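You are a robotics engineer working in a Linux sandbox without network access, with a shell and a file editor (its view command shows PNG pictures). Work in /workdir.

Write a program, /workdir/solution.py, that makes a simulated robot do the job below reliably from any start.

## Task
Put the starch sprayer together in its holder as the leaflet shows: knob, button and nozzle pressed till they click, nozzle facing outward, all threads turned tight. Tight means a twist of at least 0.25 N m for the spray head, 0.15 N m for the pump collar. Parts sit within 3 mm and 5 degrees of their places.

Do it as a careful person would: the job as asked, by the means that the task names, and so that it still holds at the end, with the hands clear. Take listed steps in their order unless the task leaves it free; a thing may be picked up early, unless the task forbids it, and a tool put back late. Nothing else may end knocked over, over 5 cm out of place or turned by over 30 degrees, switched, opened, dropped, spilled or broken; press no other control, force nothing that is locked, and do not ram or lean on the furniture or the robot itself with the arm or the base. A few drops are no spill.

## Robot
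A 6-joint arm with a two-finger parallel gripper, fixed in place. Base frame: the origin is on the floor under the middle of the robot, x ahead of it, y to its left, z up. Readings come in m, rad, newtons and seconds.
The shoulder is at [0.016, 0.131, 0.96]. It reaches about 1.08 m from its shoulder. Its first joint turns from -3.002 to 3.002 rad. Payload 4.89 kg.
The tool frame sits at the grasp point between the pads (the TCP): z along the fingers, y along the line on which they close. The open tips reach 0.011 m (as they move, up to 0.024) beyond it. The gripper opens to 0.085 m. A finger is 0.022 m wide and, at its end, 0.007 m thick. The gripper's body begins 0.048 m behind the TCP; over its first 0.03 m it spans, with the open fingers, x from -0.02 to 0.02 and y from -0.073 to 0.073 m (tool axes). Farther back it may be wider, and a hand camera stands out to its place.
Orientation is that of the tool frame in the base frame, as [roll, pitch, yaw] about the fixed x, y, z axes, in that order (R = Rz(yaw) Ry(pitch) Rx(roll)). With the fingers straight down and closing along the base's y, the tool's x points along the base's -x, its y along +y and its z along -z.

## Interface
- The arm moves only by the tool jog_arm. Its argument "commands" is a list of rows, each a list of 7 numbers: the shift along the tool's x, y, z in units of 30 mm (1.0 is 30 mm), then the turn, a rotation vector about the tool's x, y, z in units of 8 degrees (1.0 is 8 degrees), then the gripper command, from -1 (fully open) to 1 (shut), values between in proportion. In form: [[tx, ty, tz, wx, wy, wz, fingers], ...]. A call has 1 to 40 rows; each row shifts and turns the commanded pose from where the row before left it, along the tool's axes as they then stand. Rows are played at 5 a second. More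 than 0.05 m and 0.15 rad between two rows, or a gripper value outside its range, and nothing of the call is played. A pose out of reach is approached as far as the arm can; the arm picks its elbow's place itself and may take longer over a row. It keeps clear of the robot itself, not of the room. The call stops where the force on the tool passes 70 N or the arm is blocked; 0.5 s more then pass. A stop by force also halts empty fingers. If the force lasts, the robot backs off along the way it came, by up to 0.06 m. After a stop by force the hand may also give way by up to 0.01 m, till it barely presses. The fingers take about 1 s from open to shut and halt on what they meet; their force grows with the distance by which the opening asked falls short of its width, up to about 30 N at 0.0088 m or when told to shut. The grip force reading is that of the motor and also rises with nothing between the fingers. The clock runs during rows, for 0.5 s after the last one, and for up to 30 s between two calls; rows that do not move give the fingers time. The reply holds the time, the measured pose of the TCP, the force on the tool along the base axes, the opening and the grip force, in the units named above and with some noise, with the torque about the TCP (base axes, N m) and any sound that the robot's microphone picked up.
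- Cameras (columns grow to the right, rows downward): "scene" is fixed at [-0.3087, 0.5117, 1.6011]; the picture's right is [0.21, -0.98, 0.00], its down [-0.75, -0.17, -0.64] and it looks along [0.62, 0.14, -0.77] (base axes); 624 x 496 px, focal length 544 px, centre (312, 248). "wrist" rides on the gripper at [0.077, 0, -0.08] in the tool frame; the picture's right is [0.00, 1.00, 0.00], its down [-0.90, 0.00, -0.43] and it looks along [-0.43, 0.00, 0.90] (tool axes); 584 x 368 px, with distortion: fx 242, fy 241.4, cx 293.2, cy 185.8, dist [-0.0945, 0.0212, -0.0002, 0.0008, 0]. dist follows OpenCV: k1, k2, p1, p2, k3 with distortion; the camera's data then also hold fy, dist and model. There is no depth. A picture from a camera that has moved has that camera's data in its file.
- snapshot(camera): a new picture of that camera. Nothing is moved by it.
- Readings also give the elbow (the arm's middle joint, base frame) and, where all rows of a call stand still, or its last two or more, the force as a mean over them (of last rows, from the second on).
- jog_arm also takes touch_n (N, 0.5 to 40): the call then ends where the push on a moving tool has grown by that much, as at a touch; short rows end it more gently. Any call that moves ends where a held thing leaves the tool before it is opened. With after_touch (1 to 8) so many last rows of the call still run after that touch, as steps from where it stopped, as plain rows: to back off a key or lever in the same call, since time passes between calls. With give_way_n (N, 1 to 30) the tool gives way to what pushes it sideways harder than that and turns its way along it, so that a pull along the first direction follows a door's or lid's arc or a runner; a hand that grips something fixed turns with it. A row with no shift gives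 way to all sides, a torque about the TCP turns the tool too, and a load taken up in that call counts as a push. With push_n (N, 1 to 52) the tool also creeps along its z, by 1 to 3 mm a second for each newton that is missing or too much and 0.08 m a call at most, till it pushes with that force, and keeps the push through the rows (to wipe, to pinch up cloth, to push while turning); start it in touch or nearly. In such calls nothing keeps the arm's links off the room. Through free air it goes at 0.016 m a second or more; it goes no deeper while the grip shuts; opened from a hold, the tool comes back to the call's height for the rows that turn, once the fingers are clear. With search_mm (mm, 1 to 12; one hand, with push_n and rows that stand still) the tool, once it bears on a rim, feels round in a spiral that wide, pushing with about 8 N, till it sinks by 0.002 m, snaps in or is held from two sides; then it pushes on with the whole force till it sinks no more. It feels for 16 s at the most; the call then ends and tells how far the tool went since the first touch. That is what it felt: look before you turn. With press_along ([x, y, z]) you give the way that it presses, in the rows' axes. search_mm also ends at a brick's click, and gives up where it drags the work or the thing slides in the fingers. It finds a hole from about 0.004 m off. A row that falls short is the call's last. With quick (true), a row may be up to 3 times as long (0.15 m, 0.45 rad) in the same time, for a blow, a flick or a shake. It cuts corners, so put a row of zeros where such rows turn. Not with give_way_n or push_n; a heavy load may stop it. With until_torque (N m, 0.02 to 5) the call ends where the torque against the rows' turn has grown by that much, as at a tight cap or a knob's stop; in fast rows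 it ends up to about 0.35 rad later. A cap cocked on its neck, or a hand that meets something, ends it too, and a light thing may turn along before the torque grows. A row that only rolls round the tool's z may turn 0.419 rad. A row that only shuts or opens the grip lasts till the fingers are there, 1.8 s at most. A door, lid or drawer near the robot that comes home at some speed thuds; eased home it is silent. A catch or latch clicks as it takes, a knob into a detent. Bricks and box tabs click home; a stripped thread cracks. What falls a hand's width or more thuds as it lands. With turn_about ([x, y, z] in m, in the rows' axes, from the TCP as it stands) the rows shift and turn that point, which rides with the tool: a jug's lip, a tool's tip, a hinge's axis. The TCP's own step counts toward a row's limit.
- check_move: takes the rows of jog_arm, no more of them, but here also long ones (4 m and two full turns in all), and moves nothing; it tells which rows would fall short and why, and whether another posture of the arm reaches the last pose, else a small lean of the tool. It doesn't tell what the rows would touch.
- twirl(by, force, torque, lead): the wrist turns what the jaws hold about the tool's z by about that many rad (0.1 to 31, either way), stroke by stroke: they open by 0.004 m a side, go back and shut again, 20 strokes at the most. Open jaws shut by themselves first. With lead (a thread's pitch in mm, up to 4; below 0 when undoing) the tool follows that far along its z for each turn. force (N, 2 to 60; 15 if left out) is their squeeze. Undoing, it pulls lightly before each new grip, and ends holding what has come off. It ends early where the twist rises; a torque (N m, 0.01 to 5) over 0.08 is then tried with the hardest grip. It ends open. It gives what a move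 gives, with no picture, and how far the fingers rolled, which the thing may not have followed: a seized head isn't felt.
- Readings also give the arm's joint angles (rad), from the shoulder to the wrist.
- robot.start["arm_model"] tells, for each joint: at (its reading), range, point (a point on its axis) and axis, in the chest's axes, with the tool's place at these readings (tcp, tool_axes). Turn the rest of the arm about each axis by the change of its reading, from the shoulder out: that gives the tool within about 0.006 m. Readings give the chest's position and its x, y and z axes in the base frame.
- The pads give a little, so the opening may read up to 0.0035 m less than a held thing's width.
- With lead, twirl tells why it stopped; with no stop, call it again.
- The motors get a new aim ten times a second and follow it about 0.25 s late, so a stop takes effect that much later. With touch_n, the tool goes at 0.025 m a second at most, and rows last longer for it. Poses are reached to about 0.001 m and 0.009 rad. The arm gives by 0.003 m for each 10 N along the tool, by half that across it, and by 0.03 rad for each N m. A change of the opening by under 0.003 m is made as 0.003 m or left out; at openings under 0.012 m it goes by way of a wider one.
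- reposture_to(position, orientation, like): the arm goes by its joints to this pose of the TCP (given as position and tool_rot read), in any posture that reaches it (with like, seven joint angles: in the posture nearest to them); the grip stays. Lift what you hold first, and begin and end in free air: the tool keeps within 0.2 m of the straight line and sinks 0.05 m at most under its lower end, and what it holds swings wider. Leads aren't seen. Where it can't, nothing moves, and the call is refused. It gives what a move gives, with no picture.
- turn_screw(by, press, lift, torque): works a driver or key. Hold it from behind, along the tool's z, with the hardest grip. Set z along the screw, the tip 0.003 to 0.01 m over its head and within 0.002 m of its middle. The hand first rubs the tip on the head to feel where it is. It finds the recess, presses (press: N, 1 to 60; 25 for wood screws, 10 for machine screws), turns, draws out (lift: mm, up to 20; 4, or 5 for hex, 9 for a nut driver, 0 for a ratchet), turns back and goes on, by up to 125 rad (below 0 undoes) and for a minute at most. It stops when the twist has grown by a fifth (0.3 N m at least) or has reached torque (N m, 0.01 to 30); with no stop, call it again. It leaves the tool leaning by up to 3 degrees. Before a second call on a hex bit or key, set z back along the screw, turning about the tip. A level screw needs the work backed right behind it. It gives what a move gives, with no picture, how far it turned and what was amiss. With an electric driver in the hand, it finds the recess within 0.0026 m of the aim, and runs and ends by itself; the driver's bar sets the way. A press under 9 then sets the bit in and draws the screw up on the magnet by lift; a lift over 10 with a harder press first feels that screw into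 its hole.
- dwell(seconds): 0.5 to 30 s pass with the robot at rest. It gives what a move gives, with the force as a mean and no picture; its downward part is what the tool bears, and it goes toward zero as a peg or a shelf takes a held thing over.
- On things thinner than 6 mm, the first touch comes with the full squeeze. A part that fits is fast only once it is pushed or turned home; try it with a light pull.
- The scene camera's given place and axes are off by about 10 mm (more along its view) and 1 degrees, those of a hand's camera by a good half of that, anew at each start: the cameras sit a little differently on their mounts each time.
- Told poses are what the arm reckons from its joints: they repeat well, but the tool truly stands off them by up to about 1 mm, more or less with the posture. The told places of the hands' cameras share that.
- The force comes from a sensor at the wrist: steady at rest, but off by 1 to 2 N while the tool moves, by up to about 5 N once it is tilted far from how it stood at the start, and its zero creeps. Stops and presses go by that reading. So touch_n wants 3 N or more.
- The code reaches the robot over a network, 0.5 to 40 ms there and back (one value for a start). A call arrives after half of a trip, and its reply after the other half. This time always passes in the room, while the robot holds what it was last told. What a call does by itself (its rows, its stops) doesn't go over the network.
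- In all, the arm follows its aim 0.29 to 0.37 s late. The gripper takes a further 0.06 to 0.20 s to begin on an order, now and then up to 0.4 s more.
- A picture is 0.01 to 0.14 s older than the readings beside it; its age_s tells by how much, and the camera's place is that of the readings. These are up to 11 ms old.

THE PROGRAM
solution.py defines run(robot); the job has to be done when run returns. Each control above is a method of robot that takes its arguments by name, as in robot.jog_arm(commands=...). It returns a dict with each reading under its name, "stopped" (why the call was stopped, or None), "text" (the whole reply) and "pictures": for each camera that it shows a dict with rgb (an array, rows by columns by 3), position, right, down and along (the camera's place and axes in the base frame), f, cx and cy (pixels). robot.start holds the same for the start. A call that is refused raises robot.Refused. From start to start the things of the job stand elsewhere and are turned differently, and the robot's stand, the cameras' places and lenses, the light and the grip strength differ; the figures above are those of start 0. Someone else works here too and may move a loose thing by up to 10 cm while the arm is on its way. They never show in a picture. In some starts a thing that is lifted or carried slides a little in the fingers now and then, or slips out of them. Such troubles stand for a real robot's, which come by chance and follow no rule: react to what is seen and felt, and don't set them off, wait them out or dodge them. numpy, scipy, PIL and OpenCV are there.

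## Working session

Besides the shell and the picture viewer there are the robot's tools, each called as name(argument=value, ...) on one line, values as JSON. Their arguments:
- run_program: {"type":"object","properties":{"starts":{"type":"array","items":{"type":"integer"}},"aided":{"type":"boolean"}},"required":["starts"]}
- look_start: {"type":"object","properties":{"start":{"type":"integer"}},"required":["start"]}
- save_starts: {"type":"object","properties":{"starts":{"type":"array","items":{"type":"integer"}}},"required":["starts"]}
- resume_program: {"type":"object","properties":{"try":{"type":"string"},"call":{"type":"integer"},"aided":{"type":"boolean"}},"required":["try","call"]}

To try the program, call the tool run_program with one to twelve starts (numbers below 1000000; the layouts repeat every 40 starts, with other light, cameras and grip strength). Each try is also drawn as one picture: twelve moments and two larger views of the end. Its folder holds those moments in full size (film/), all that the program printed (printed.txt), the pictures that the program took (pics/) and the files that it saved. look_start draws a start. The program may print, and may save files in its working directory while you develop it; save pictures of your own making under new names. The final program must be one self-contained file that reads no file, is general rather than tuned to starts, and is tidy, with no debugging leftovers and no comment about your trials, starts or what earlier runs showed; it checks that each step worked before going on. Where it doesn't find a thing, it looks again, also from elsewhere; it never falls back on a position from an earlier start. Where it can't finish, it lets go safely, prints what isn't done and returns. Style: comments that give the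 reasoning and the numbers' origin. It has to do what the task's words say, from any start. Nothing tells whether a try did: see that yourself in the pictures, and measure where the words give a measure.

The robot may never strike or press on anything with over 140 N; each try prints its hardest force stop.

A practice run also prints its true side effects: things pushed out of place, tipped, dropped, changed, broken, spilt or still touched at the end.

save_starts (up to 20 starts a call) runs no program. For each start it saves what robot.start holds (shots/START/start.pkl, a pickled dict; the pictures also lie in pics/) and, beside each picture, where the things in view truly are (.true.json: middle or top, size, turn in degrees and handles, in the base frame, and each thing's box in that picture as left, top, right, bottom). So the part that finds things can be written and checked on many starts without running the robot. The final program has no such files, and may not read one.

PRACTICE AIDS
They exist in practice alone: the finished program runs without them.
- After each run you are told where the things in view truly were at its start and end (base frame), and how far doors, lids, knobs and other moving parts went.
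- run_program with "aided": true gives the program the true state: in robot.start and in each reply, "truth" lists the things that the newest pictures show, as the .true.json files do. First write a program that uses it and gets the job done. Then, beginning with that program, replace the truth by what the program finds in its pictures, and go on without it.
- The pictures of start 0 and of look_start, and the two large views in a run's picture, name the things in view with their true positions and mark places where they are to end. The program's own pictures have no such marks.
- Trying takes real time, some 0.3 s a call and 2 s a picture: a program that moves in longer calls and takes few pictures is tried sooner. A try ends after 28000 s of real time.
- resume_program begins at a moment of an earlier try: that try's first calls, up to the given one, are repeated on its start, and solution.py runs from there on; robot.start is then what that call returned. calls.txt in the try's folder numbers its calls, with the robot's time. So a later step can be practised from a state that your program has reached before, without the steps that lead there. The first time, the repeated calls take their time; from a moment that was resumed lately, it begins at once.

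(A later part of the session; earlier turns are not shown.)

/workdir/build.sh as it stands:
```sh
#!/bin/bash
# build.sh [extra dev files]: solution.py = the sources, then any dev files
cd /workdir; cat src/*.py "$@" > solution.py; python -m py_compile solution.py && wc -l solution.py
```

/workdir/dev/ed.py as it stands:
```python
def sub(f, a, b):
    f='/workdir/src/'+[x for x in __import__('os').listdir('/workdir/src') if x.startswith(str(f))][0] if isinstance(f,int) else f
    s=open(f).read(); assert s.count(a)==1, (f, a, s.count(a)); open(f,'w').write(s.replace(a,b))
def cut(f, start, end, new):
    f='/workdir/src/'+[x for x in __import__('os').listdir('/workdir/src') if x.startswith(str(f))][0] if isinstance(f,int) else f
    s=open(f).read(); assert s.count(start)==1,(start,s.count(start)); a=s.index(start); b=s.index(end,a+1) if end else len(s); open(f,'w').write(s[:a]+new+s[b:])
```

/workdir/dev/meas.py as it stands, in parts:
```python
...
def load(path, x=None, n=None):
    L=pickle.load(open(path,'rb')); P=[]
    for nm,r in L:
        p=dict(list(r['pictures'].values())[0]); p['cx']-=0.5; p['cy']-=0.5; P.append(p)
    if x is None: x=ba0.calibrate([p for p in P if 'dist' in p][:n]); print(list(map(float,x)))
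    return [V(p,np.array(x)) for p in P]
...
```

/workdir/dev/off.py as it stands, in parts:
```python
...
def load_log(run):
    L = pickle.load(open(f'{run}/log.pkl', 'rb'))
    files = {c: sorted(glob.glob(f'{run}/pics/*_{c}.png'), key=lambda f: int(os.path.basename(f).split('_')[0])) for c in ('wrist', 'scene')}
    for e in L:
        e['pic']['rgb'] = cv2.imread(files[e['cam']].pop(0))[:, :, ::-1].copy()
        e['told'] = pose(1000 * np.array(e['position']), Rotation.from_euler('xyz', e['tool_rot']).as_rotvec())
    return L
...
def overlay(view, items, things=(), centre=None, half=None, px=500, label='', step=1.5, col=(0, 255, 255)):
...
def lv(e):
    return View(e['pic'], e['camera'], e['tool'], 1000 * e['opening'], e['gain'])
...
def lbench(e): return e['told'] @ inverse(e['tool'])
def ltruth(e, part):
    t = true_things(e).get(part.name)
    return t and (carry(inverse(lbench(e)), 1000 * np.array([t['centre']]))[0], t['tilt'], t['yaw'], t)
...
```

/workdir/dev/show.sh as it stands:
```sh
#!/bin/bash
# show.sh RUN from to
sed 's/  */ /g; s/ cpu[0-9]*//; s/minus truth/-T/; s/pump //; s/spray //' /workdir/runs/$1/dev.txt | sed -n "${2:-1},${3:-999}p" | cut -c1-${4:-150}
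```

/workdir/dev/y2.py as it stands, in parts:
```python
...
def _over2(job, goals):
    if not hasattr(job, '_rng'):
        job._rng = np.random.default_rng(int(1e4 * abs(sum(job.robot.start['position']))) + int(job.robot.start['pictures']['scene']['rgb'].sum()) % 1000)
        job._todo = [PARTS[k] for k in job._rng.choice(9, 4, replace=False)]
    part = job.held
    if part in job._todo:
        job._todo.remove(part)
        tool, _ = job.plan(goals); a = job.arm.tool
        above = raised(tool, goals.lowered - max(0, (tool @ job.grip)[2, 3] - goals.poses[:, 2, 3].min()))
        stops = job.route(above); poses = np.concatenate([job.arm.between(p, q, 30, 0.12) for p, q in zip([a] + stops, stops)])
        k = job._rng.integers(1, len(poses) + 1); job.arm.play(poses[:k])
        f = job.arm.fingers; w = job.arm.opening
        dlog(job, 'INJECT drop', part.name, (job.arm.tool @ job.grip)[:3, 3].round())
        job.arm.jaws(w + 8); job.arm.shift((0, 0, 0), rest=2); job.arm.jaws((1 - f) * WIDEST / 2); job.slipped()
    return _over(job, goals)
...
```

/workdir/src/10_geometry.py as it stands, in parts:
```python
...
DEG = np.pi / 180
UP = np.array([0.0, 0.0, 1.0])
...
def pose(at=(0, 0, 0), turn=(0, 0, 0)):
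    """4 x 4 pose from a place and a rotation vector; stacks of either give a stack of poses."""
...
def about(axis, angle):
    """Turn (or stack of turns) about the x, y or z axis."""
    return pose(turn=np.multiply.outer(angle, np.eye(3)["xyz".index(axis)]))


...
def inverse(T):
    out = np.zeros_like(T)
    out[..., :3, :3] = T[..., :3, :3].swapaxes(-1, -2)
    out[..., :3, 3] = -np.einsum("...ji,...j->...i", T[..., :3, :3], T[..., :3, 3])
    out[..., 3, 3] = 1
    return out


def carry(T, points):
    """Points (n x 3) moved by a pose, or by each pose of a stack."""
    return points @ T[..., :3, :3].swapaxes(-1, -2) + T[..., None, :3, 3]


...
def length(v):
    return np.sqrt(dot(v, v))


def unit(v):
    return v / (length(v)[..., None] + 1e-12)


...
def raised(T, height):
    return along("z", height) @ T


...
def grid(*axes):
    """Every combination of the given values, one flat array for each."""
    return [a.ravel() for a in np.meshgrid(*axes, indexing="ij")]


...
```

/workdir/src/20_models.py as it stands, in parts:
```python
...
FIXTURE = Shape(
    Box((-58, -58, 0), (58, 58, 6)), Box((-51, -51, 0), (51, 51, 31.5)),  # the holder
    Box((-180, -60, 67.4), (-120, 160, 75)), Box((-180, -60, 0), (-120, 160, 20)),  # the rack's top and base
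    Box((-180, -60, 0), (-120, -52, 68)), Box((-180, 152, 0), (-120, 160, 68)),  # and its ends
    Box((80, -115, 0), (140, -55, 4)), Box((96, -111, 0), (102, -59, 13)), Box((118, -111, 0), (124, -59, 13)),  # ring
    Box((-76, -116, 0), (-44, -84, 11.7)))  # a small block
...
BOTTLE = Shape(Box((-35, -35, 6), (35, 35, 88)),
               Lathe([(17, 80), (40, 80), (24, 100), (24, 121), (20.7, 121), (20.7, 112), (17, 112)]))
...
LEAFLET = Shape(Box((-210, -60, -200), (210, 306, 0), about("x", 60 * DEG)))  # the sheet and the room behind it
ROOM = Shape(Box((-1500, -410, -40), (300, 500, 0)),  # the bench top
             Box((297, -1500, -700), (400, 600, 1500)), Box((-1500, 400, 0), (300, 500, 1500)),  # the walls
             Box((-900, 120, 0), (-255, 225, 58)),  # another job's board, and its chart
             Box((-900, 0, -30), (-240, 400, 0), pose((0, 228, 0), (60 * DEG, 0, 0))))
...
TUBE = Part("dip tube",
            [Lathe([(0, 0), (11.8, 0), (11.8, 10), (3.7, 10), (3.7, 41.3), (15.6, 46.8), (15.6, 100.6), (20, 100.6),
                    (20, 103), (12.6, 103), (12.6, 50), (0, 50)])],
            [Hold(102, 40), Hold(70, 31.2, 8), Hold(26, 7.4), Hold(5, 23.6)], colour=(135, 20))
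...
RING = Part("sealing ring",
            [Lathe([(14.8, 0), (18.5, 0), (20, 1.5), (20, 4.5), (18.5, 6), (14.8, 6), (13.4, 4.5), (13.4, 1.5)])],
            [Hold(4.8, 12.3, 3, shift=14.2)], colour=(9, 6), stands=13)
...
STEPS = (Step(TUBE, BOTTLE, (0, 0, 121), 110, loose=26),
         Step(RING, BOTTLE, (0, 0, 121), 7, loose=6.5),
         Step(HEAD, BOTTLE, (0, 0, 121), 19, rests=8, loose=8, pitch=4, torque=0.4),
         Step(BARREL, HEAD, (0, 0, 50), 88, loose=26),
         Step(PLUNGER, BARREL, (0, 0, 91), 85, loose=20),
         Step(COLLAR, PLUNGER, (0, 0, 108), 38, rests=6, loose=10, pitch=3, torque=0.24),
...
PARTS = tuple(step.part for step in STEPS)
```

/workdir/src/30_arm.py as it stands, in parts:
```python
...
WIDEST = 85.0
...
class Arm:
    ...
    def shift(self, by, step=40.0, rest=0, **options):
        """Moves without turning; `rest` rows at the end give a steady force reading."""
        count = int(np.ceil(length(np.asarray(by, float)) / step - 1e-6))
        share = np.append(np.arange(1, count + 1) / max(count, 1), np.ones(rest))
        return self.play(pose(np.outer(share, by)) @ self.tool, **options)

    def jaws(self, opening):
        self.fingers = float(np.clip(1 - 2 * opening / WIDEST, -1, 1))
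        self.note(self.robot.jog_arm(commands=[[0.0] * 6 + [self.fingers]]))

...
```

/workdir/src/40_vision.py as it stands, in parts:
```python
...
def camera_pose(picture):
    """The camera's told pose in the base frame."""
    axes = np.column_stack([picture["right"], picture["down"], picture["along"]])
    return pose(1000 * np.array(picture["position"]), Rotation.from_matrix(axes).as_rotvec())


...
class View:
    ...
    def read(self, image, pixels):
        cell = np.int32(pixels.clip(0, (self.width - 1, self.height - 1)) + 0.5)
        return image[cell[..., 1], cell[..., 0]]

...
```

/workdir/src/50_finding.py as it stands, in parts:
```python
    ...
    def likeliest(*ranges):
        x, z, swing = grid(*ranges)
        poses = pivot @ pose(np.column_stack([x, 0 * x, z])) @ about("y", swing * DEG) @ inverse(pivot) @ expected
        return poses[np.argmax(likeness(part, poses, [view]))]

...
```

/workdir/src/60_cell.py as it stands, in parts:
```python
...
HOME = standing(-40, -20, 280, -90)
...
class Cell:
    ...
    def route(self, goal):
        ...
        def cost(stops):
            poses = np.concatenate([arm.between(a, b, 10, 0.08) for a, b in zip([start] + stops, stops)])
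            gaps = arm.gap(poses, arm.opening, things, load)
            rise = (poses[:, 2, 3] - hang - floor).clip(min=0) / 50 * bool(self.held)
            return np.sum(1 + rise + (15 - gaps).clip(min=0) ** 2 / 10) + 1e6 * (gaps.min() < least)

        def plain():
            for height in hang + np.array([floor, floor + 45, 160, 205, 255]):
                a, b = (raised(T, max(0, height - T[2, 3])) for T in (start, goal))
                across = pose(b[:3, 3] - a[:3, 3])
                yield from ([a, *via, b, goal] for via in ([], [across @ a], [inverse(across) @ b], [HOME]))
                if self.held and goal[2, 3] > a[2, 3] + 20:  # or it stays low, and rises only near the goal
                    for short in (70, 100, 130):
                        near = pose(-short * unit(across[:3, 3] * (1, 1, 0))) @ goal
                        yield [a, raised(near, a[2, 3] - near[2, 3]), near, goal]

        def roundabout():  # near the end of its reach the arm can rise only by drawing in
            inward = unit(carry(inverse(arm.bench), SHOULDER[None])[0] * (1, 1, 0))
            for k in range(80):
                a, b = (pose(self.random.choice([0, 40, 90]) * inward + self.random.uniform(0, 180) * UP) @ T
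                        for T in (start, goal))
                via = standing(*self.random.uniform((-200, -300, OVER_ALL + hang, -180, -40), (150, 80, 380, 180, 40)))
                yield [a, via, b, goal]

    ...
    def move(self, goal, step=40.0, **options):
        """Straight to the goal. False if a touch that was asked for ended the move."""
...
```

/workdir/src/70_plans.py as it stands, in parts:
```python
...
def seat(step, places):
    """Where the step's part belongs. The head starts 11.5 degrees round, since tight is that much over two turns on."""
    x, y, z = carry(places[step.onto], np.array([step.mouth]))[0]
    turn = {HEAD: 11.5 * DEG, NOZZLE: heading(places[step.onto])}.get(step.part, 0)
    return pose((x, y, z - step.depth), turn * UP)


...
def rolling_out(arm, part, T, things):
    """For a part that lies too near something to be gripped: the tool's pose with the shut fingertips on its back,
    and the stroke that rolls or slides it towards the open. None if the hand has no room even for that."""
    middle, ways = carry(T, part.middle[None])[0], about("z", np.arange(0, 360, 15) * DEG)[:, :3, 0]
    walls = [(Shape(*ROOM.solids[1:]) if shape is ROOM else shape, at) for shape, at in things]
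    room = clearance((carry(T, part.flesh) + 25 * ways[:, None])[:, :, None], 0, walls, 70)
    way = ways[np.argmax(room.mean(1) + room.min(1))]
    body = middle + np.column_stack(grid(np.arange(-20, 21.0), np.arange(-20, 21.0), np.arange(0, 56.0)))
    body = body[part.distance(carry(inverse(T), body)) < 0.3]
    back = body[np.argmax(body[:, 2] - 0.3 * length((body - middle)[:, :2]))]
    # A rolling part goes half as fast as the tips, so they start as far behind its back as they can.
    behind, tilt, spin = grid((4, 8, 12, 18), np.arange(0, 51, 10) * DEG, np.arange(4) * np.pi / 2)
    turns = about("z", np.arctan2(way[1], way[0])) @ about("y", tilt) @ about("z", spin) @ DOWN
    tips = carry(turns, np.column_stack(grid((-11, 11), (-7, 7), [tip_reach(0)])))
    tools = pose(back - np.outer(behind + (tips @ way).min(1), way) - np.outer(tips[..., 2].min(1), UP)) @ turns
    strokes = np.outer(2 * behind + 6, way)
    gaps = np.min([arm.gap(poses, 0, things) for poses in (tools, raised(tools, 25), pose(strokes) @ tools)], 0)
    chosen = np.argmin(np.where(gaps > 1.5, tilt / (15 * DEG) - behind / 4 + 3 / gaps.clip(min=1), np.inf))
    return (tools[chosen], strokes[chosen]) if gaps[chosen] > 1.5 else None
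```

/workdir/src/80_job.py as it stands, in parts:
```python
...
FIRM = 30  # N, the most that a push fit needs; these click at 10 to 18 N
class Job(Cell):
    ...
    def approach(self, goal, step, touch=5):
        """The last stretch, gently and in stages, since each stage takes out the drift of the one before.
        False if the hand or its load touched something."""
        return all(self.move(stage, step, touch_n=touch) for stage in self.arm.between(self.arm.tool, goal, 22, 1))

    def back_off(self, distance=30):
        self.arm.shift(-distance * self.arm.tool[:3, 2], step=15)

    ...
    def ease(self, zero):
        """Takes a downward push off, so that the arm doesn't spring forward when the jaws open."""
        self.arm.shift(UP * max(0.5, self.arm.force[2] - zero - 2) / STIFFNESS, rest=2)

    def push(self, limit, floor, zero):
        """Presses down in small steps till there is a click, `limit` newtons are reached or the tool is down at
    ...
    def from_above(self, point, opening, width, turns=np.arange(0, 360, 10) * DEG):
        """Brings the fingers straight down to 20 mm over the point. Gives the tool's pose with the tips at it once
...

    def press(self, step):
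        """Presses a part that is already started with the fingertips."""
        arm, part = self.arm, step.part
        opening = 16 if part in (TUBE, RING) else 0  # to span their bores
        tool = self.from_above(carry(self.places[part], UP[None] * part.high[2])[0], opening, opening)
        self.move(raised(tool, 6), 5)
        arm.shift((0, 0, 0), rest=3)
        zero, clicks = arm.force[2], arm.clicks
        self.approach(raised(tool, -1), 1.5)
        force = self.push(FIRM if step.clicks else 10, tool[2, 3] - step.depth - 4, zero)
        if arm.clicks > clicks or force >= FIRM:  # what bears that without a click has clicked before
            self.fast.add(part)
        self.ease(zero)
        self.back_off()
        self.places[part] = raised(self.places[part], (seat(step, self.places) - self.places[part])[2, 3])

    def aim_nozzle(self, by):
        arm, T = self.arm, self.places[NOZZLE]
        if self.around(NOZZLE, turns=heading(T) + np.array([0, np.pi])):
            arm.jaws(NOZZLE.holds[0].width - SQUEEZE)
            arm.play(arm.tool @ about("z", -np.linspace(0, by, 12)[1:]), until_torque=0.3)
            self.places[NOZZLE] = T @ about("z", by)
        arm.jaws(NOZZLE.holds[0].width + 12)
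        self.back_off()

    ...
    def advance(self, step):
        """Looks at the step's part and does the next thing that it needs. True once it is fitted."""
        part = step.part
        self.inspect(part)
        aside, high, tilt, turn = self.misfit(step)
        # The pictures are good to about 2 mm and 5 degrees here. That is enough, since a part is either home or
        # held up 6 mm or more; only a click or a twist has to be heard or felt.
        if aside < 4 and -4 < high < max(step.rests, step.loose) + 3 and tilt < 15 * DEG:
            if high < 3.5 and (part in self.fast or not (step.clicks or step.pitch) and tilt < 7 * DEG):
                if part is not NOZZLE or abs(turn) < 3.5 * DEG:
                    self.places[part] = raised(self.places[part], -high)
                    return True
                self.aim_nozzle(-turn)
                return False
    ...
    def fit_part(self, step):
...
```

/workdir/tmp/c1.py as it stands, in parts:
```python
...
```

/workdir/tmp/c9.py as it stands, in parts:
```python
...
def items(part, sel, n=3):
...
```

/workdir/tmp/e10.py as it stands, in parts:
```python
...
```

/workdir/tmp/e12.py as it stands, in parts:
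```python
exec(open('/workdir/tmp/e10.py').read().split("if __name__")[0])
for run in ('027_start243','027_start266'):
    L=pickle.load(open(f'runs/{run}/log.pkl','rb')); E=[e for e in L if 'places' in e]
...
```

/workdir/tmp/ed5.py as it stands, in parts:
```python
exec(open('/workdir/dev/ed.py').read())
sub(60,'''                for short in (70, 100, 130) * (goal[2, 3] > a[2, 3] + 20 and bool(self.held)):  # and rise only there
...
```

View /workdir/tmp/e2.png

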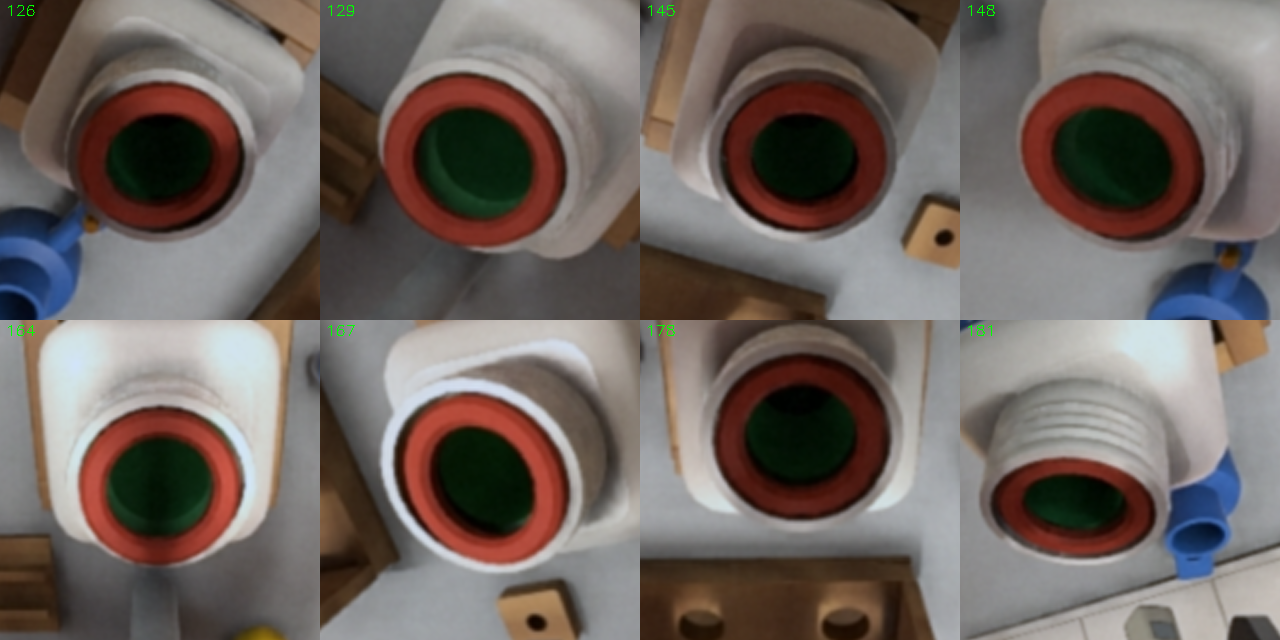

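```bash
cd /workdir && for r in runs/028_*; do grep -h -A3 INJECT $r/dev.txt | grep -E "INJECT|stock" | sed 's/^\[[^]]*\] //; s/INJECT drop //' | cut -c1-120 | paste - - ; done; python tmp/c1.py 030_start307 150 155 | cut -c1-200; sed -n 31,36p runs/030_start307/dev.txt | cut -c1-150
```

```text
dip tube [  22. -167.  105.]	stock 6 tube:42,-164,12/86
sealing ring [ 66. -51. 130.]	stock 18 ring:LOST
dip tube [ 54.  17. 128.]	stock 6 tube:82,101,14/86
sealing ring [ 21. -17. 134.]	stock 6 ring:87,-13,-0/0
pump barrel [  3. -80. 162.]	stock 6 barrel:37,-158,12/89
pump collar [103.  -3. 162.]	stock 6 collar:100,-44,27/144
sealing ring [ 65. -51. 130.]	stock 6 ring:78,-25,-0/0
spray head [ 38. 132. 125.]	stock 6 head:24,119,-0/0
pump collar [ 93.  34. 173.]	stock 6 collar:44,96,18/173
dip tube [-175.  130.  127.]	stock 6 tube:-254,72,12/86
pump plunger [-22.  17. 168.]	stock 6 plunger:-102,74,12/92
pump knob [ 18. -55. 184.]	stock 6 knob:19,-354,21/176
spray nozzle [-19. -54. 206.]	stock 6 nozzle:-343,73,9/65
sealing ring [ 21. -17. 134.]	stock 5 ring:42,-63,16/54
pump knob [ 52. -94. 166.]	stock 5 knob:33,-79,0/0
thumb button [-62. -23. 140.]	stock 5 button:-293,7,20/162
spray nozzle [ -6. -62. 205.]	stock 5 nozzle:-77,-221,2/38
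dip tube [-35. -82. 133.]	stock 5 tube:11,-225,13/86 knob:93,-224,0/0
sealing ring [ -0.  -1. 136.]	stock 5 ring:-1,1,121/11 knob:93,-224,0/0
thumb button [ 16. -62. 224.]	stock 15 button:-319,151,77/122
dip tube [ -65. -171.  105.]	stock 6 tube:-58,-157,13/86
dip tube [ -54. -128.  105.]	stock 6 tube:-359,-101,65/116
pump barrel [ -95. -106.  162.]	stock 6 barrel:-67,-153,13/89
pump plunger [-23.  16. 169.]	stock 6 plunger:-98,99,9/90
150 217.7 jog_arm pick spray head {'commands': 1} [ 10.1 142.   56.2] hd 32 tilt 0 op 31.7 [0.6 0.1 1. ]  
151 218.9 jog_arm pick spray head {'commands': 3} [  9.1 141.3  81.6] hd 31 tilt 0 op 31.7 [ 0.6  0.1 -0.6]  
152 220.6 jog_arm insert spray head {'commands': 4} [  9.9 140.7 168.7] hd 31 tilt 0 op 31.7 [ 0.6 -0.3 -0.3]  
153 223.1 jog_arm insert spray head {'commands': 23} [  8.4 124.1 169.4] hd -40 tilt 0 op 21.2 [0.2 0.  0.2] thud stopped in row 10: the held thing left the tool; the commanded pose is now the measure
154 224.5 jog_arm insert spray head {'commands': 4} [  8.5 124.2 169.4] hd -39 tilt 0 op 21.2 [ 0.6 -0.1  0.1]  
155 228.1 dwell insert spray head {'seconds': 3} [  8.5 124.2 169.4] hd -39 tilt 0 op 21.2 [ 0.6 -0.1 -0.1]  
[155 228s cpu25] insert TROUBLE the spray head left the fingers
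[155 228s cpu25] recover
[174 252s cpu32] stock 6 head:83,143,36/116
[189 278s cpu34] inspect spray head 83.1 143.7 37.2 100.7 79.6 62.9 q 0.56 | minus truth [ 0.1 -0.   0.1] tilt 117/117 yaw 84/85
[189 278s cpu36] restage
[189 278s cpu39] pick spray head tilt 5 cost 8.7 open 50 w 32
```

```bash
cd /workdir && export OMP_NUM_THREADS=1 && cat > tmp/ed6.py <<'E'
exec(open('/workdir/dev/ed.py').read())
cut(60,'''        def plain():''','''        def roundabout():''','''        def plain():
            for height in hang + np.array([floor, floor + 45, 160, 205, 255]):
                a, b = (raised(T, max(0, height - T[2, 3])) for T in (start, goal))
                across = pose(b[:3, 3] - a[:3, 3])
                yield from ([a, *via, b, goal] for via in ([], [across @ a], [inverse(across) @ b], [HOME]))
                if self.held and height < hang + 160 and a[2, 3] < goal[2, 3] - 20:
                    yield from staying_low(a)

        def staying_low(a):  # round the bottle if need be, and rising only near the goal
            for short, bearing in zip(*grid((70, 100, 130), np.arange(0, 360, 45) * DEG)):
                near = pose(short * about("z", bearing)[:3, 0]) @ goal
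                low = raised(near, a[2, 3] - near[2, 3])
                half = (a + low)[:3, 3] / 2 * (1, 1, 0)
                wide = pose(unit(half) * max(length(half), 190) - low[:3, 3] * (1, 1, 0)) @ low
                yield from ([a, *via, low, near, goal] for via in ([], [wide]))

''')
sub(60,'''.clip(min=0) / 50 * bool(self.held)''','''.clip(min=0) / 30 * bool(self.held)''')
sub(70,'''    walls = [(Shape''','''    if middle[2] > 100:  # it lies on the bottle, which would be dragged along
        return None
    walls = [(Shape''')
sub(80,'''    def press(self, step):
        """Presses a part that is already started with the fingertips."""
        arm, part = self.arm, step.part
''','''    def centre_ring(self):
        """A cocked ring has one side on the bottle's rim. Jaws that close to its size just over the rim, one way
        and then the other, ease that side off."""
        tips = carry(self.places[BOTTLE], UP[None] * 123)[0]
        for turn in (0, np.pi / 2):
            if self.approach(self.from_above(tips, 56, 39, turn + np.array([0, np.pi])), 5):
                self.arm.jaws(39)
            self.arm.jaws(56)
            self.back_off()

    def press(self, step):
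        """Presses a part that is already started with the fingertips."""
        arm, part = self.arm, step.part
        if part is RING:
            self.centre_ring()
''')
E
python tmp/ed6.py; sed -i "s/('027_start243','027_start266')/('030_start296','027_start266','030_start283')/" tmp/e12.py; timeout 550 python tmp/e12.py; ls dev
```

```text
dip tube [  24. -137.   25.] [[24.0, -137.0, 113.0], [-0.0, -70.0, 113.0], [-0.0, -70.0, 136.0], [-0.0, 0.0, 136.0]] 0.5s
sealing ring [110. -85.  38.] [[110.0, -85.0, 113.0], [50.0, -49.0, 113.0], [50.0, -49.0, 136.0], [0.0, 1.0, 136.0]] 0.5s
spray nozzle [-100.  -62.   25.] [[-100.0, -62.0, 25.0], [108.0, -169.0, 25.0], [183.0, -67.0, 25.0], [183.0, -67.0, 54.0], [133.0, -17.0, 54.0]] 0.7s
spray head [123.  37.  25.] [[123.0, 37.0, 113.0], [71.0, -70.0, 113.0], [71.0, -70.0, 144.0], [0.0, 1.0, 144.0]] 0.8s
pump barrel [-220.  134.   25.] [[-220.0, 134.0, 88.0], [-0.0, 0.0, 167.0], [-0.0, 0.0, 167.0]] 1.1s
pump plunger [-151.  120.   91.] [[-151.0, 120.0, 91.0], [-0.0, -0.0, 170.0], [-0.0, -0.0, 170.0]] 0.9s
pump collar [260. 165.  22.] [[260.0, 165.0, 88.0], [0.0, 1.0, 199.0], [0.0, 1.0, 199.0]] 1.3s
pump knob [-23. 140.  25.] [[-23.0, 140.0, 43.0], [0.0, 101.0, 43.0], [0.0, 101.0, 193.0], [0.0, 1.0, 193.0]] 1.3s
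thumb button [ 199. -142.   25.] [[199.0, -142.0, 43.0], [-50.0, -102.0, 43.0], [-50.0, -102.0, 143.0], [-50.0, -2.0, 143.0]] 1.2s
dip tube [  33. -156.   25.] [[33.0, -156.0, 113.0], [-0.0, -70.0, 113.0], [-0.0, -70.0, 136.0], [-0.0, -0.0, 136.0]] 0.5s
sealing ring [110. -85.  38.] [[110.0, -85.0, 113.0], [50.0, -50.0, 113.0], [50.0, -50.0, 136.0], [0.0, -0.0, 136.0]] 0.6s
spray head [114. 120.  25.] [[114.0, 120.0, 113.0], [0.0, -0.0, 144.0], [0.0, -0.0, 144.0]] 0.7s
pump barrel [-175. -140.   25.] [[-175.0, -140.0, 43.0], [0.0, -70.0, 43.0], [0.0, -70.0, 167.0], [0.0, -0.0, 167.0]] 1.0s
pump plunger [-150.  119.   91.] [[-150.0, 119.0, 91.0], [1.0, -0.0, 170.0], [1.0, -0.0, 170.0]] 1.0s
pump collar [153.   8.  25.] [[153.0, 8.0, 160.0], [1.0, 0.0, 199.0], [1.0, 0.0, 199.0]] 1.3s
pump knob [ 100. -206.   25.] [[100.0, -206.0, 43.0], [1.0, 0.0, 193.0], [1.0, 0.0, 193.0]] 1.2s
thumb button [-30.  89.  25.] [[-30.0, 89.0, 43.0], [-50.0, 99.0, 43.0], [-50.0, 99.0, 143.0], [-50.0, -1.0, 143.0]] 1.4s
spray nozzle [  19. -236.   25.] [[19.0, -236.0, 25.0], [55.0, -97.0, 25.0], [55.0, -97.0, 157.0], [55.0, 3.0, 157.0]] 1.5s
dip tube [-179.  -91.   25.] [[-179.0, -91.0, 113.0], [-50.0, -49.0, 113.0], [-50.0, -49.0, 136.0], [-0.0, 0.0, 136.0]] 0.6s
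sealing ring [110. -85.  38.] [[110.0, -85.0, 113.0], [50.0, -50.0, 113.0], [50.0, -50.0, 136.0], [0.0, -0.0, 136.0]] 0.6s
sealing ring [ 18.   2. 146.] [[18.0, 2.0, 146.0], [2.0, -0.0, 137.0], [2.0, -0.0, 137.0]] 0.1s
spray head [  6. 126.  25.] [[6.0, 126.0, 113.0], [6.0, 126.0, 113.0], [-1.0, -1.0, 144.0], [-1.0, -1.0, 144.0]] 0.9s
pump barrel [115.  -2.  25.] [[115.0, -2.0, 43.0], [71.0, 71.0, 43.0], [71.0, 71.0, 167.0], [0.0, 0.0, 167.0]] 1.0s
pump plunger [-150.  120.   91.] [[-150.0, 120.0, 91.0], [0.0, -0.0, 170.0], [0.0, -0.0, 170.0]] 0.9s
pump collar [  77. -226.   25.] [[77.0, -226.0, 43.0], [-0.0, 0.0, 199.0], [-0.0, 0.0, 199.0]] 1.2s
pump knob [155.  56.  25.] [[155.0, 56.0, 43.0], [100.0, 1.0, 43.0], [100.0, 1.0, 193.0], [-0.0, 1.0, 193.0]] 1.4s
thumb button [252. -84.  23.] [[252.0, -84.0, 43.0], [-50.0, -70.0, 43.0], [-50.0, -70.0, 144.0], [-50.0, -0.0, 144.0]] 1.3s
spray nozzle [  16. -234.   25.] [[16.0, -234.0, 25.0], [54.0, -1.0, 157.0], [54.0, -1.0, 157.0]] 1.2s
ba0.py
base.py
crop.py
e1.py
e10.py
e11.py
e2.py
e3.py
e4.py
e5.py
e6.py
e7.py
e8.py
e9.py
ed.py
hops.py
meas.py
off.py
qs.py
replay.py
sheet.py
show.sh
spy.py
t1.py
t2.py
t3.py
x1.py
x2.py
y1.py
y2.py
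z1.py
```

```bash
cd /workdir && cat dev/z1.py; sed -n 118,132p runs/030_start283/calls.txt | cut -c1-120; ls runs/030_start283
```

```text
def run(robot):
    robot = Spy(robot); arm = Arm(robot)
    pic = robot.start['pictures']['scene']; cam = camera_pose(pic)
    # tool in front of the scene camera, fingers down
    at = cam[:3, 3] + 520 * cam[:3, 2] + 90 * cam[:3, 1]
    print(at)
    arm.shift(at - arm.tool[:3, 3])
    b = np.arctan2(cam[1, 2], cam[0, 2]) / DEG
    for towards in (b - 90, b - 135, b + 180, b + 90, b):
        T = standing(*at, towards)
        if not solve_joints(T)[1]: print('no', towards); continue
        arm.line(T); arm.shift((0, 0, 0), rest=2)
        robot.snapshot(camera='scene')
    for towards in (b - 90, b + 90):
        T = standing(*at, towards); T = pose(at) @ pose(turn=cam[:3, 0] * 45 * DEG) @ pose(-at) @ T
        if not solve_joints(T)[1]: print('no', towards); continue
        arm.line(T); arm.shift((0, 0, 0), rest=2)
        robot.snapshot(camera='scene')
    robot.save()
118 171.3 s jog_arm
119 173.0 s jog_arm
120 174.3 s jog_arm
121 175.4 s jog_arm
122 176.5 s jog_arm
123 178.2 s jog_arm
124 179.2 s jog_arm
125 180.1 s jog_arm
126 180.1 s snapshot
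127 183.2 s jog_arm
128 184.1 s jog_arm
129 184.1 s snapshot
130 186.1 s jog_arm
131 189.9 s jog_arm
132 190.8 s jog_arm
calls.pkl
calls.txt
dev.txt
film
film.png
log.pkl
pics
printed.txt
solution.py
```

```bash
cd /workdir && export OMP_NUM_THREADS=1 && cat > dev/mkresume.py <<'E'
"""mkresume.py RUN CALL DONE [STEPS]: writes dev/z2.py, which goes on from the logged state at that picture"""
import sys
exec(open('/workdir/dev/off.py').read())
run,n,done=sys.argv[1],int(sys.argv[2]),int(sys.argv[3]); steps=int(sys.argv[4]) if len(sys.argv)>4 else 9
L=pickle.load(open(f'runs/{run}/log.pkl','rb')); e=[e for e in L if 'places' in e and e['n']<=n][-1]
e['told']=pose(1000*np.array(e['position']),Rotation.from_euler('xyz',e['tool_rot']).as_rotvec())
bench=lbench(e); mount=inverse(inverse(bench)@camera_pose(e['pic']))@e['camera']
open('/workdir/dev/z2.py','w').write(f'''
def _assemble(j):
    names = {{p.name: p for p in PARTS}}
    j.arm.bench, j.mount, j.gain = np.array({bench.tolist()}), np.array({mount.tolist()}), np.array({np.array(e['gain']).tolist()})
    j.places = {{names.get(k) or [FIXTURE, BOTTLE, ROOM, LEAFLET][k]: np.array(T) for k, T in { {k:T.tolist() for k,T in e['places'].items()} }.items()}}
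    j.done = list(PARTS[:{done}]); j.arm.fingers = float(np.clip(1 - 2 * j.arm.opening / WIDEST, -1, 1))
    for s in STEPS[{done}:{done}+{steps}]:
        j.likeliest[s.part].append(raised(seat(s, j.places), s.rests)) if s.onto in j.done + [BOTTLE] else 0
        j.fit_part(s)
Job.assemble = _assemble
''')
print('resume at call', e['n'], e['tag'])
E
python dev/mkresume.py 030_start283 129 1 1 && ./build.sh dev/spy.py dev/y1.py dev/z2.py
```

```text
resume at call 129 inspect sealing ring
1958 solution.py
```

resume_program(try="030_start283", call=129, aided=true)

```text
start 283: the program ran to its end; ended at 193 s after 8 calls; force stops 0; side effects: none; picture: runs/031_start283/film.png
truly, at the start (base frame, m): dip tube middle [0.378, 0.426, 0.791], turned -111.0 degrees; sealing ring middle [0.587, 0.226, 0.756], turned -45.0 degrees; pump barrel middle [0.648, 0.282, 0.785], turned 56.0 degrees; pump plunger middle [0.548, 0.555, 0.8], turned -45.0 degrees; spray head middle [0.667, 0.452, 0.765], turned -150.0 degrees; pump collar middle [0.464, 0.151, 0.749], turned -66.0 degrees; pump knob middle [0.719, 0.294, 0.75], turned -162.0 degrees; thumb button middle [0.697, 0.126, 0.749], turned 96.0 degrees; spray nozzle middle [0.837, 0.293, 0.75], turned 40.0 degrees; starch bottle middle [0.569, 0.364, 0.803], turned -45.0 degrees
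truly, at the end (base frame, m): dip tube middle [0.569, 0.364, 0.803], turned -127.0 degrees; sealing ring middle [0.57, 0.363, 0.861], turned -29.0 degrees; pump barrel middle [0.648, 0.282, 0.785], turned 56.0 degrees; pump plunger middle [0.548, 0.555, 0.8], turned -45.0 degrees; spray head middle [0.667, 0.452, 0.765], turned -150.0 degrees; pump collar middle [0.464, 0.151, 0.749], turned -66.0 degrees; pump knob middle [0.719, 0.294, 0.75], turned -162.0 degrees; thumb button middle [0.697, 0.126, 0.749], turned 96.0 degrees; spray nozzle middle [0.837, 0.293, 0.75], turned 40.0 degrees; starch bottle middle [0.569, 0.364, 0.803], turned -45.0 degrees; blue plug middle [0.421, 0.605, 0.746], turned -45.0 degrees; leaflet middle [0.809, 0.575, 0.873], turned -45.0 degrees; brown plug middle [0.375, 0.652, 0.746], turned -45.0 degrees; brown lead middle [0.299, 0.625, 0.743]
the sealing ring is fitted
not done: spray head, pump barrel, pump plunger, pump collar, pump knob, thumb button, spray nozzle
cpu 1 s, 8 calls, 3 pictures
```

```bash
cd /workdir && dev/show.sh 031_start283
```

```text
[7 191s] bottle 0.5 -0.4 0.1 -0.1 -0.2 -0.0 true [-0.5 -0.2 62.9]
[7 191s] inspect sealing ring -0.1 0.7 113.0 0.2 2.6 -0.0 q 0.41 | -T [-0.8 0.9 -4.9] tilt 3/10 yaw -0/16
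[7 191s] recover
```

```bash
cd /workdir && cat > tmp/s1.py <<'E'
import glob,re,numpy as np
D={}
for f in sorted(glob.glob('/workdir/runs/0[23]*/dev.txt')):
    if f.split('/')[-2][:3]<'023': continue
    for l in open(f):
        m=re.match(r'\[.*?\] inspect (\w+ \w+) (\S+) (\S+) (\S+) .* q (\S+) \| minus truth \[(.*?)\] tilt (\S+)/(\S+)',l)
        if m and np.hypot(float(m[2]),float(m[3]))<62 and (float(m[4])>60 or m[1]=='dip tube' and abs(float(m[4])-11)<5):
            D.setdefault(m[1],[]).append([*map(float,m[6].split()),float(m[7]),float(m[8]),float(m[5])])
for k,v in D.items():
    v=np.array(v); print(k,len(v),'z err pct',np.percentile(v[:,2],[0,5,50,95,100]).round(1),'xy max',np.hypot(v[:,0],v[:,1]).max().round(1),'tilt err max',np.abs(v[:,3]-v[:,4]).max(),'true tilts',sorted(v[:,4])[-4:],'q min',v[:,5].min())
E
python tmp/s1.py
```

```text
dip tube 40 z err pct [-1.4 -1.  -0.1  0.8  1. ] xy max 2.1 tilt err max 2.0 true tilts [np.float64(0.0), np.float64(0.0), np.float64(0.0), np.float64(0.0)] q min 0.34
sealing ring 46 z err pct [-4.9 -4.5  1.4  3.2  3.7] xy max 2.5 tilt err max 179.0 true tilts [np.float64(14.0), np.float64(180.0), np.float64(180.0), np.float64(180.0)] q min 0.29
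spray head 78 z err pct [-1.5 -1.  -0.   0.9  1.1] xy max 2.3 tilt err max 1.0 true tilts [np.float64(0.0), np.float64(0.0), np.float64(0.0), np.float64(0.0)] q min 0.47
pump barrel 39 z err pct [-1.5 -1.1 -0.5  0.4  0.8] xy max 1.8 tilt err max 2.0 true tilts [np.float64(0.0), np.float64(0.0), np.float64(0.0), np.float64(0.0)] q min 0.22
pump plunger 37 z err pct [-1.3 -0.9  0.1  1.1  1.5] xy max 2.4 tilt err max 2.0 true tilts [np.float64(0.0), np.float64(0.0), np.float64(0.0), np.float64(0.0)] q min 0.17
pump collar 72 z err pct [-2.5 -2.1 -0.9  0.3  1.1] xy max 1.6 tilt err max 7.0 true tilts [np.float64(0.0), np.float64(0.0), np.float64(0.0), np.float64(0.0)] q min 0.22
pump knob 36 z err pct [-1.5 -1.1 -0.3  0.9  1.6] xy max 1.6 tilt err max 3.0 true tilts [np.float64(0.0), np.float64(0.0), np.float64(0.0), np.float64(0.0)] q min 0.3
thumb button 32 z err pct [-2.  -1.9 -0.8  0.3  0.6] xy max 1.7 tilt err max 7.0 true tilts [np.float64(0.0), np.float64(0.0), np.float64(0.0), np.float64(0.0)] q min 0.49
spray nozzle 32 z err pct [-1.6 -1.3 -0.3  0.8  1. ] xy max 2.0 tilt err max 3.0 true tilts [np.float64(1.0), np.float64(2.0), np.float64(2.0), np.float64(7.0)] q min 0.37
```

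```bash
cd /workdir && export OMP_NUM_THREADS=1 && cat > tmp/e14.py <<'E'
exec(open('/workdir/dev/off.py').read())
ims=[]
for run in ('030_start294','030_start301','030_start312','030_start319'):
    L=load_log('runs/'+run); E=[e for e in L if e['tag']=='inspect sealing ring' and 'places' in e]
    for e in (E[0],E[-2],E[-1]):
        c,tilt,yaw,_=ltruth(e,RING) or ltruth(E[-1],RING); T=pose(c-(0,0,3)); v=lv(e)
        ims.append(overlay(v,[(RING,T)],[(BOTTLE,e['places'][1])],centre=c,half=27,px=400,step=3,label='%s %.1f'%(run[-3:],c[2])))
cv2.imwrite('tmp/e2.png',np.vstack([np.hstack(ims[k:k+3]) for k in range(0,9,3)]))
E
python tmp/e14.py
```

```text
(no output)
```

View /workdir/tmp/e2.png

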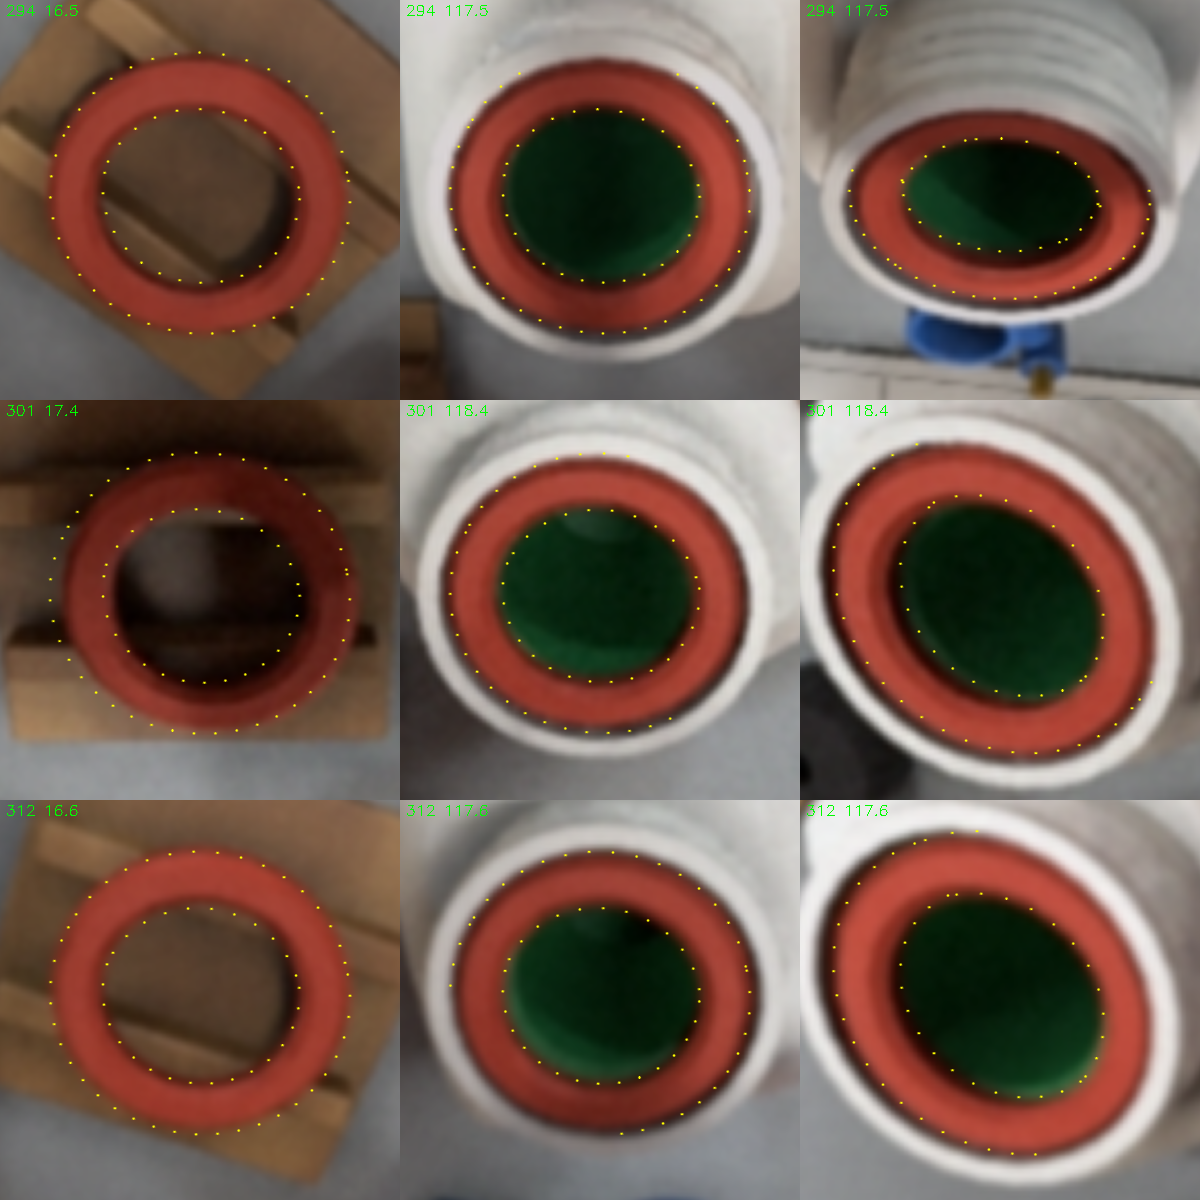

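```bash
cd /workdir && export OMP_NUM_THREADS=1 && cat > tmp/ed7.py <<'E'
exec(open('/workdir/dev/ed.py').read())
cut(80,'''    def centre_ring(self):''','''    def aim_nozzle(self''','''    def press(self, step):
        """Presses a part that is already started with the fingertips. Gives how far over its seat it stayed."""
        arm, part = self.arm, step.part
        high = (self.places[part] - seat(step, self.places))[2, 3]
        opening = 16 if part in (TUBE, RING) else 0  # to span their bores
        tool = self.from_above(carry(self.places[part], UP[None] * part.high[2])[0], opening, opening)
        self.move(raised(tool, 11), 5)
        arm.shift((0, 0, 0), rest=3)
        zero, clicks = arm.force[2], arm.clicks
        self.approach(raised(tool, -1), 1.5)
        force = self.push(FIRM if step.clicks else 6, tool[2, 3] - step.depth - 4, zero)
        if arm.clicks > clicks or force >= FIRM:  # what bears that without a click has clicked before
            self.fast.add(part)
        left = high + (arm.tool - tool)[2, 3]
        self.ease(zero)
        self.back_off()
        self.places[part] = raised(self.places[part], -high)
        return left

    def seat_ring(self, step):
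        """Feels whether the ring is down: its edges run so close to the neck's that pictures don't tell.
        If one side is up on the rim, 7 mm higher, jaws that close to its size just over the rim ease it off."""
        self.places[RING] = seat(step, self.places)
        if self.press(step) < 3.5:
            return True
        print("the sealing ring lies on the rim")
        tips = carry(self.places[BOTTLE], np.array([step.mouth]))[0] + 2 * UP
        for turn in (0, np.pi / 2):
            if self.approach(self.from_above(tips, 58, 39, turn + np.array([0, np.pi])), 5):
                self.arm.jaws(39)
            self.arm.jaws(58)
            self.back_off()
        return False

''')
sub(80,'''        # The pictures are good to about 2 mm''','''        if part is RING and aside < 7 and abs(high) < 11 and tilt < 20 * DEG:
            return self.seat_ring(step)
        # The pictures are good to about 2 mm''')
E
python tmp/ed7.py && ./build.sh dev/spy.py dev/y1.py dev/z2.py
```

```text
1966 solution.py
```

resume_program(try="030_start283", call=129, aided=true)

```text
start 283: the program ran to its end; ended at 296 s after 79 calls; force stops 0; side effects: none; picture: runs/032_start283/film.png
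truly, at the start (base frame, m): dip tube middle [0.378, 0.426, 0.791], turned -111.0 degrees; sealing ring middle [0.587, 0.226, 0.756], turned -45.0 degrees; pump barrel middle [0.648, 0.282, 0.785], turned 56.0 degrees; pump plunger middle [0.548, 0.555, 0.8], turned -45.0 degrees; spray head middle [0.667, 0.452, 0.765], turned -150.0 degrees; pump collar middle [0.464, 0.151, 0.749], turned -66.0 degrees; pump knob middle [0.719, 0.294, 0.75], turned -162.0 degrees; thumb button middle [0.697, 0.126, 0.749], turned 96.0 degrees; spray nozzle middle [0.837, 0.293, 0.75], turned 40.0 degrees; starch bottle middle [0.569, 0.364, 0.803], turned -45.0 degrees
truly, at the end (base frame, m): dip tube middle [0.569, 0.364, 0.803], turned -127.0 degrees; sealing ring middle [0.569, 0.364, 0.857], turned -29.0 degrees; pump barrel middle [0.648, 0.282, 0.785], turned 56.0 degrees; pump plunger middle [0.548, 0.555, 0.8], turned -45.0 degrees; spray head middle [0.667, 0.452, 0.765], turned -150.0 degrees; pump collar middle [0.464, 0.151, 0.749], turned -66.0 degrees; pump knob middle [0.719, 0.294, 0.75], turned -162.0 degrees; thumb button middle [0.697, 0.126, 0.749], turned 96.0 degrees; spray nozzle middle [0.837, 0.293, 0.75], turned 40.0 degrees; starch bottle middle [0.57, 0.364, 0.803], turned -45.0 degrees; blue plug middle [0.421, 0.605, 0.746], turned -45.0 degrees; leaflet middle [0.809, 0.575, 0.873], turned -45.0 degrees; brown plug middle [0.375, 0.652, 0.746], turned -45.0 degrees; brown lead middle [0.299, 0.625, 0.743]
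the sealing ring lies on the rim
the sealing ring lies on the rim
the sealing ring is fitted
not done: spray head, pump barrel, pump plunger, pump collar, pump knob, thumb button, spray nozzle
cpu 3 s, 79 calls, 7 pictures
```

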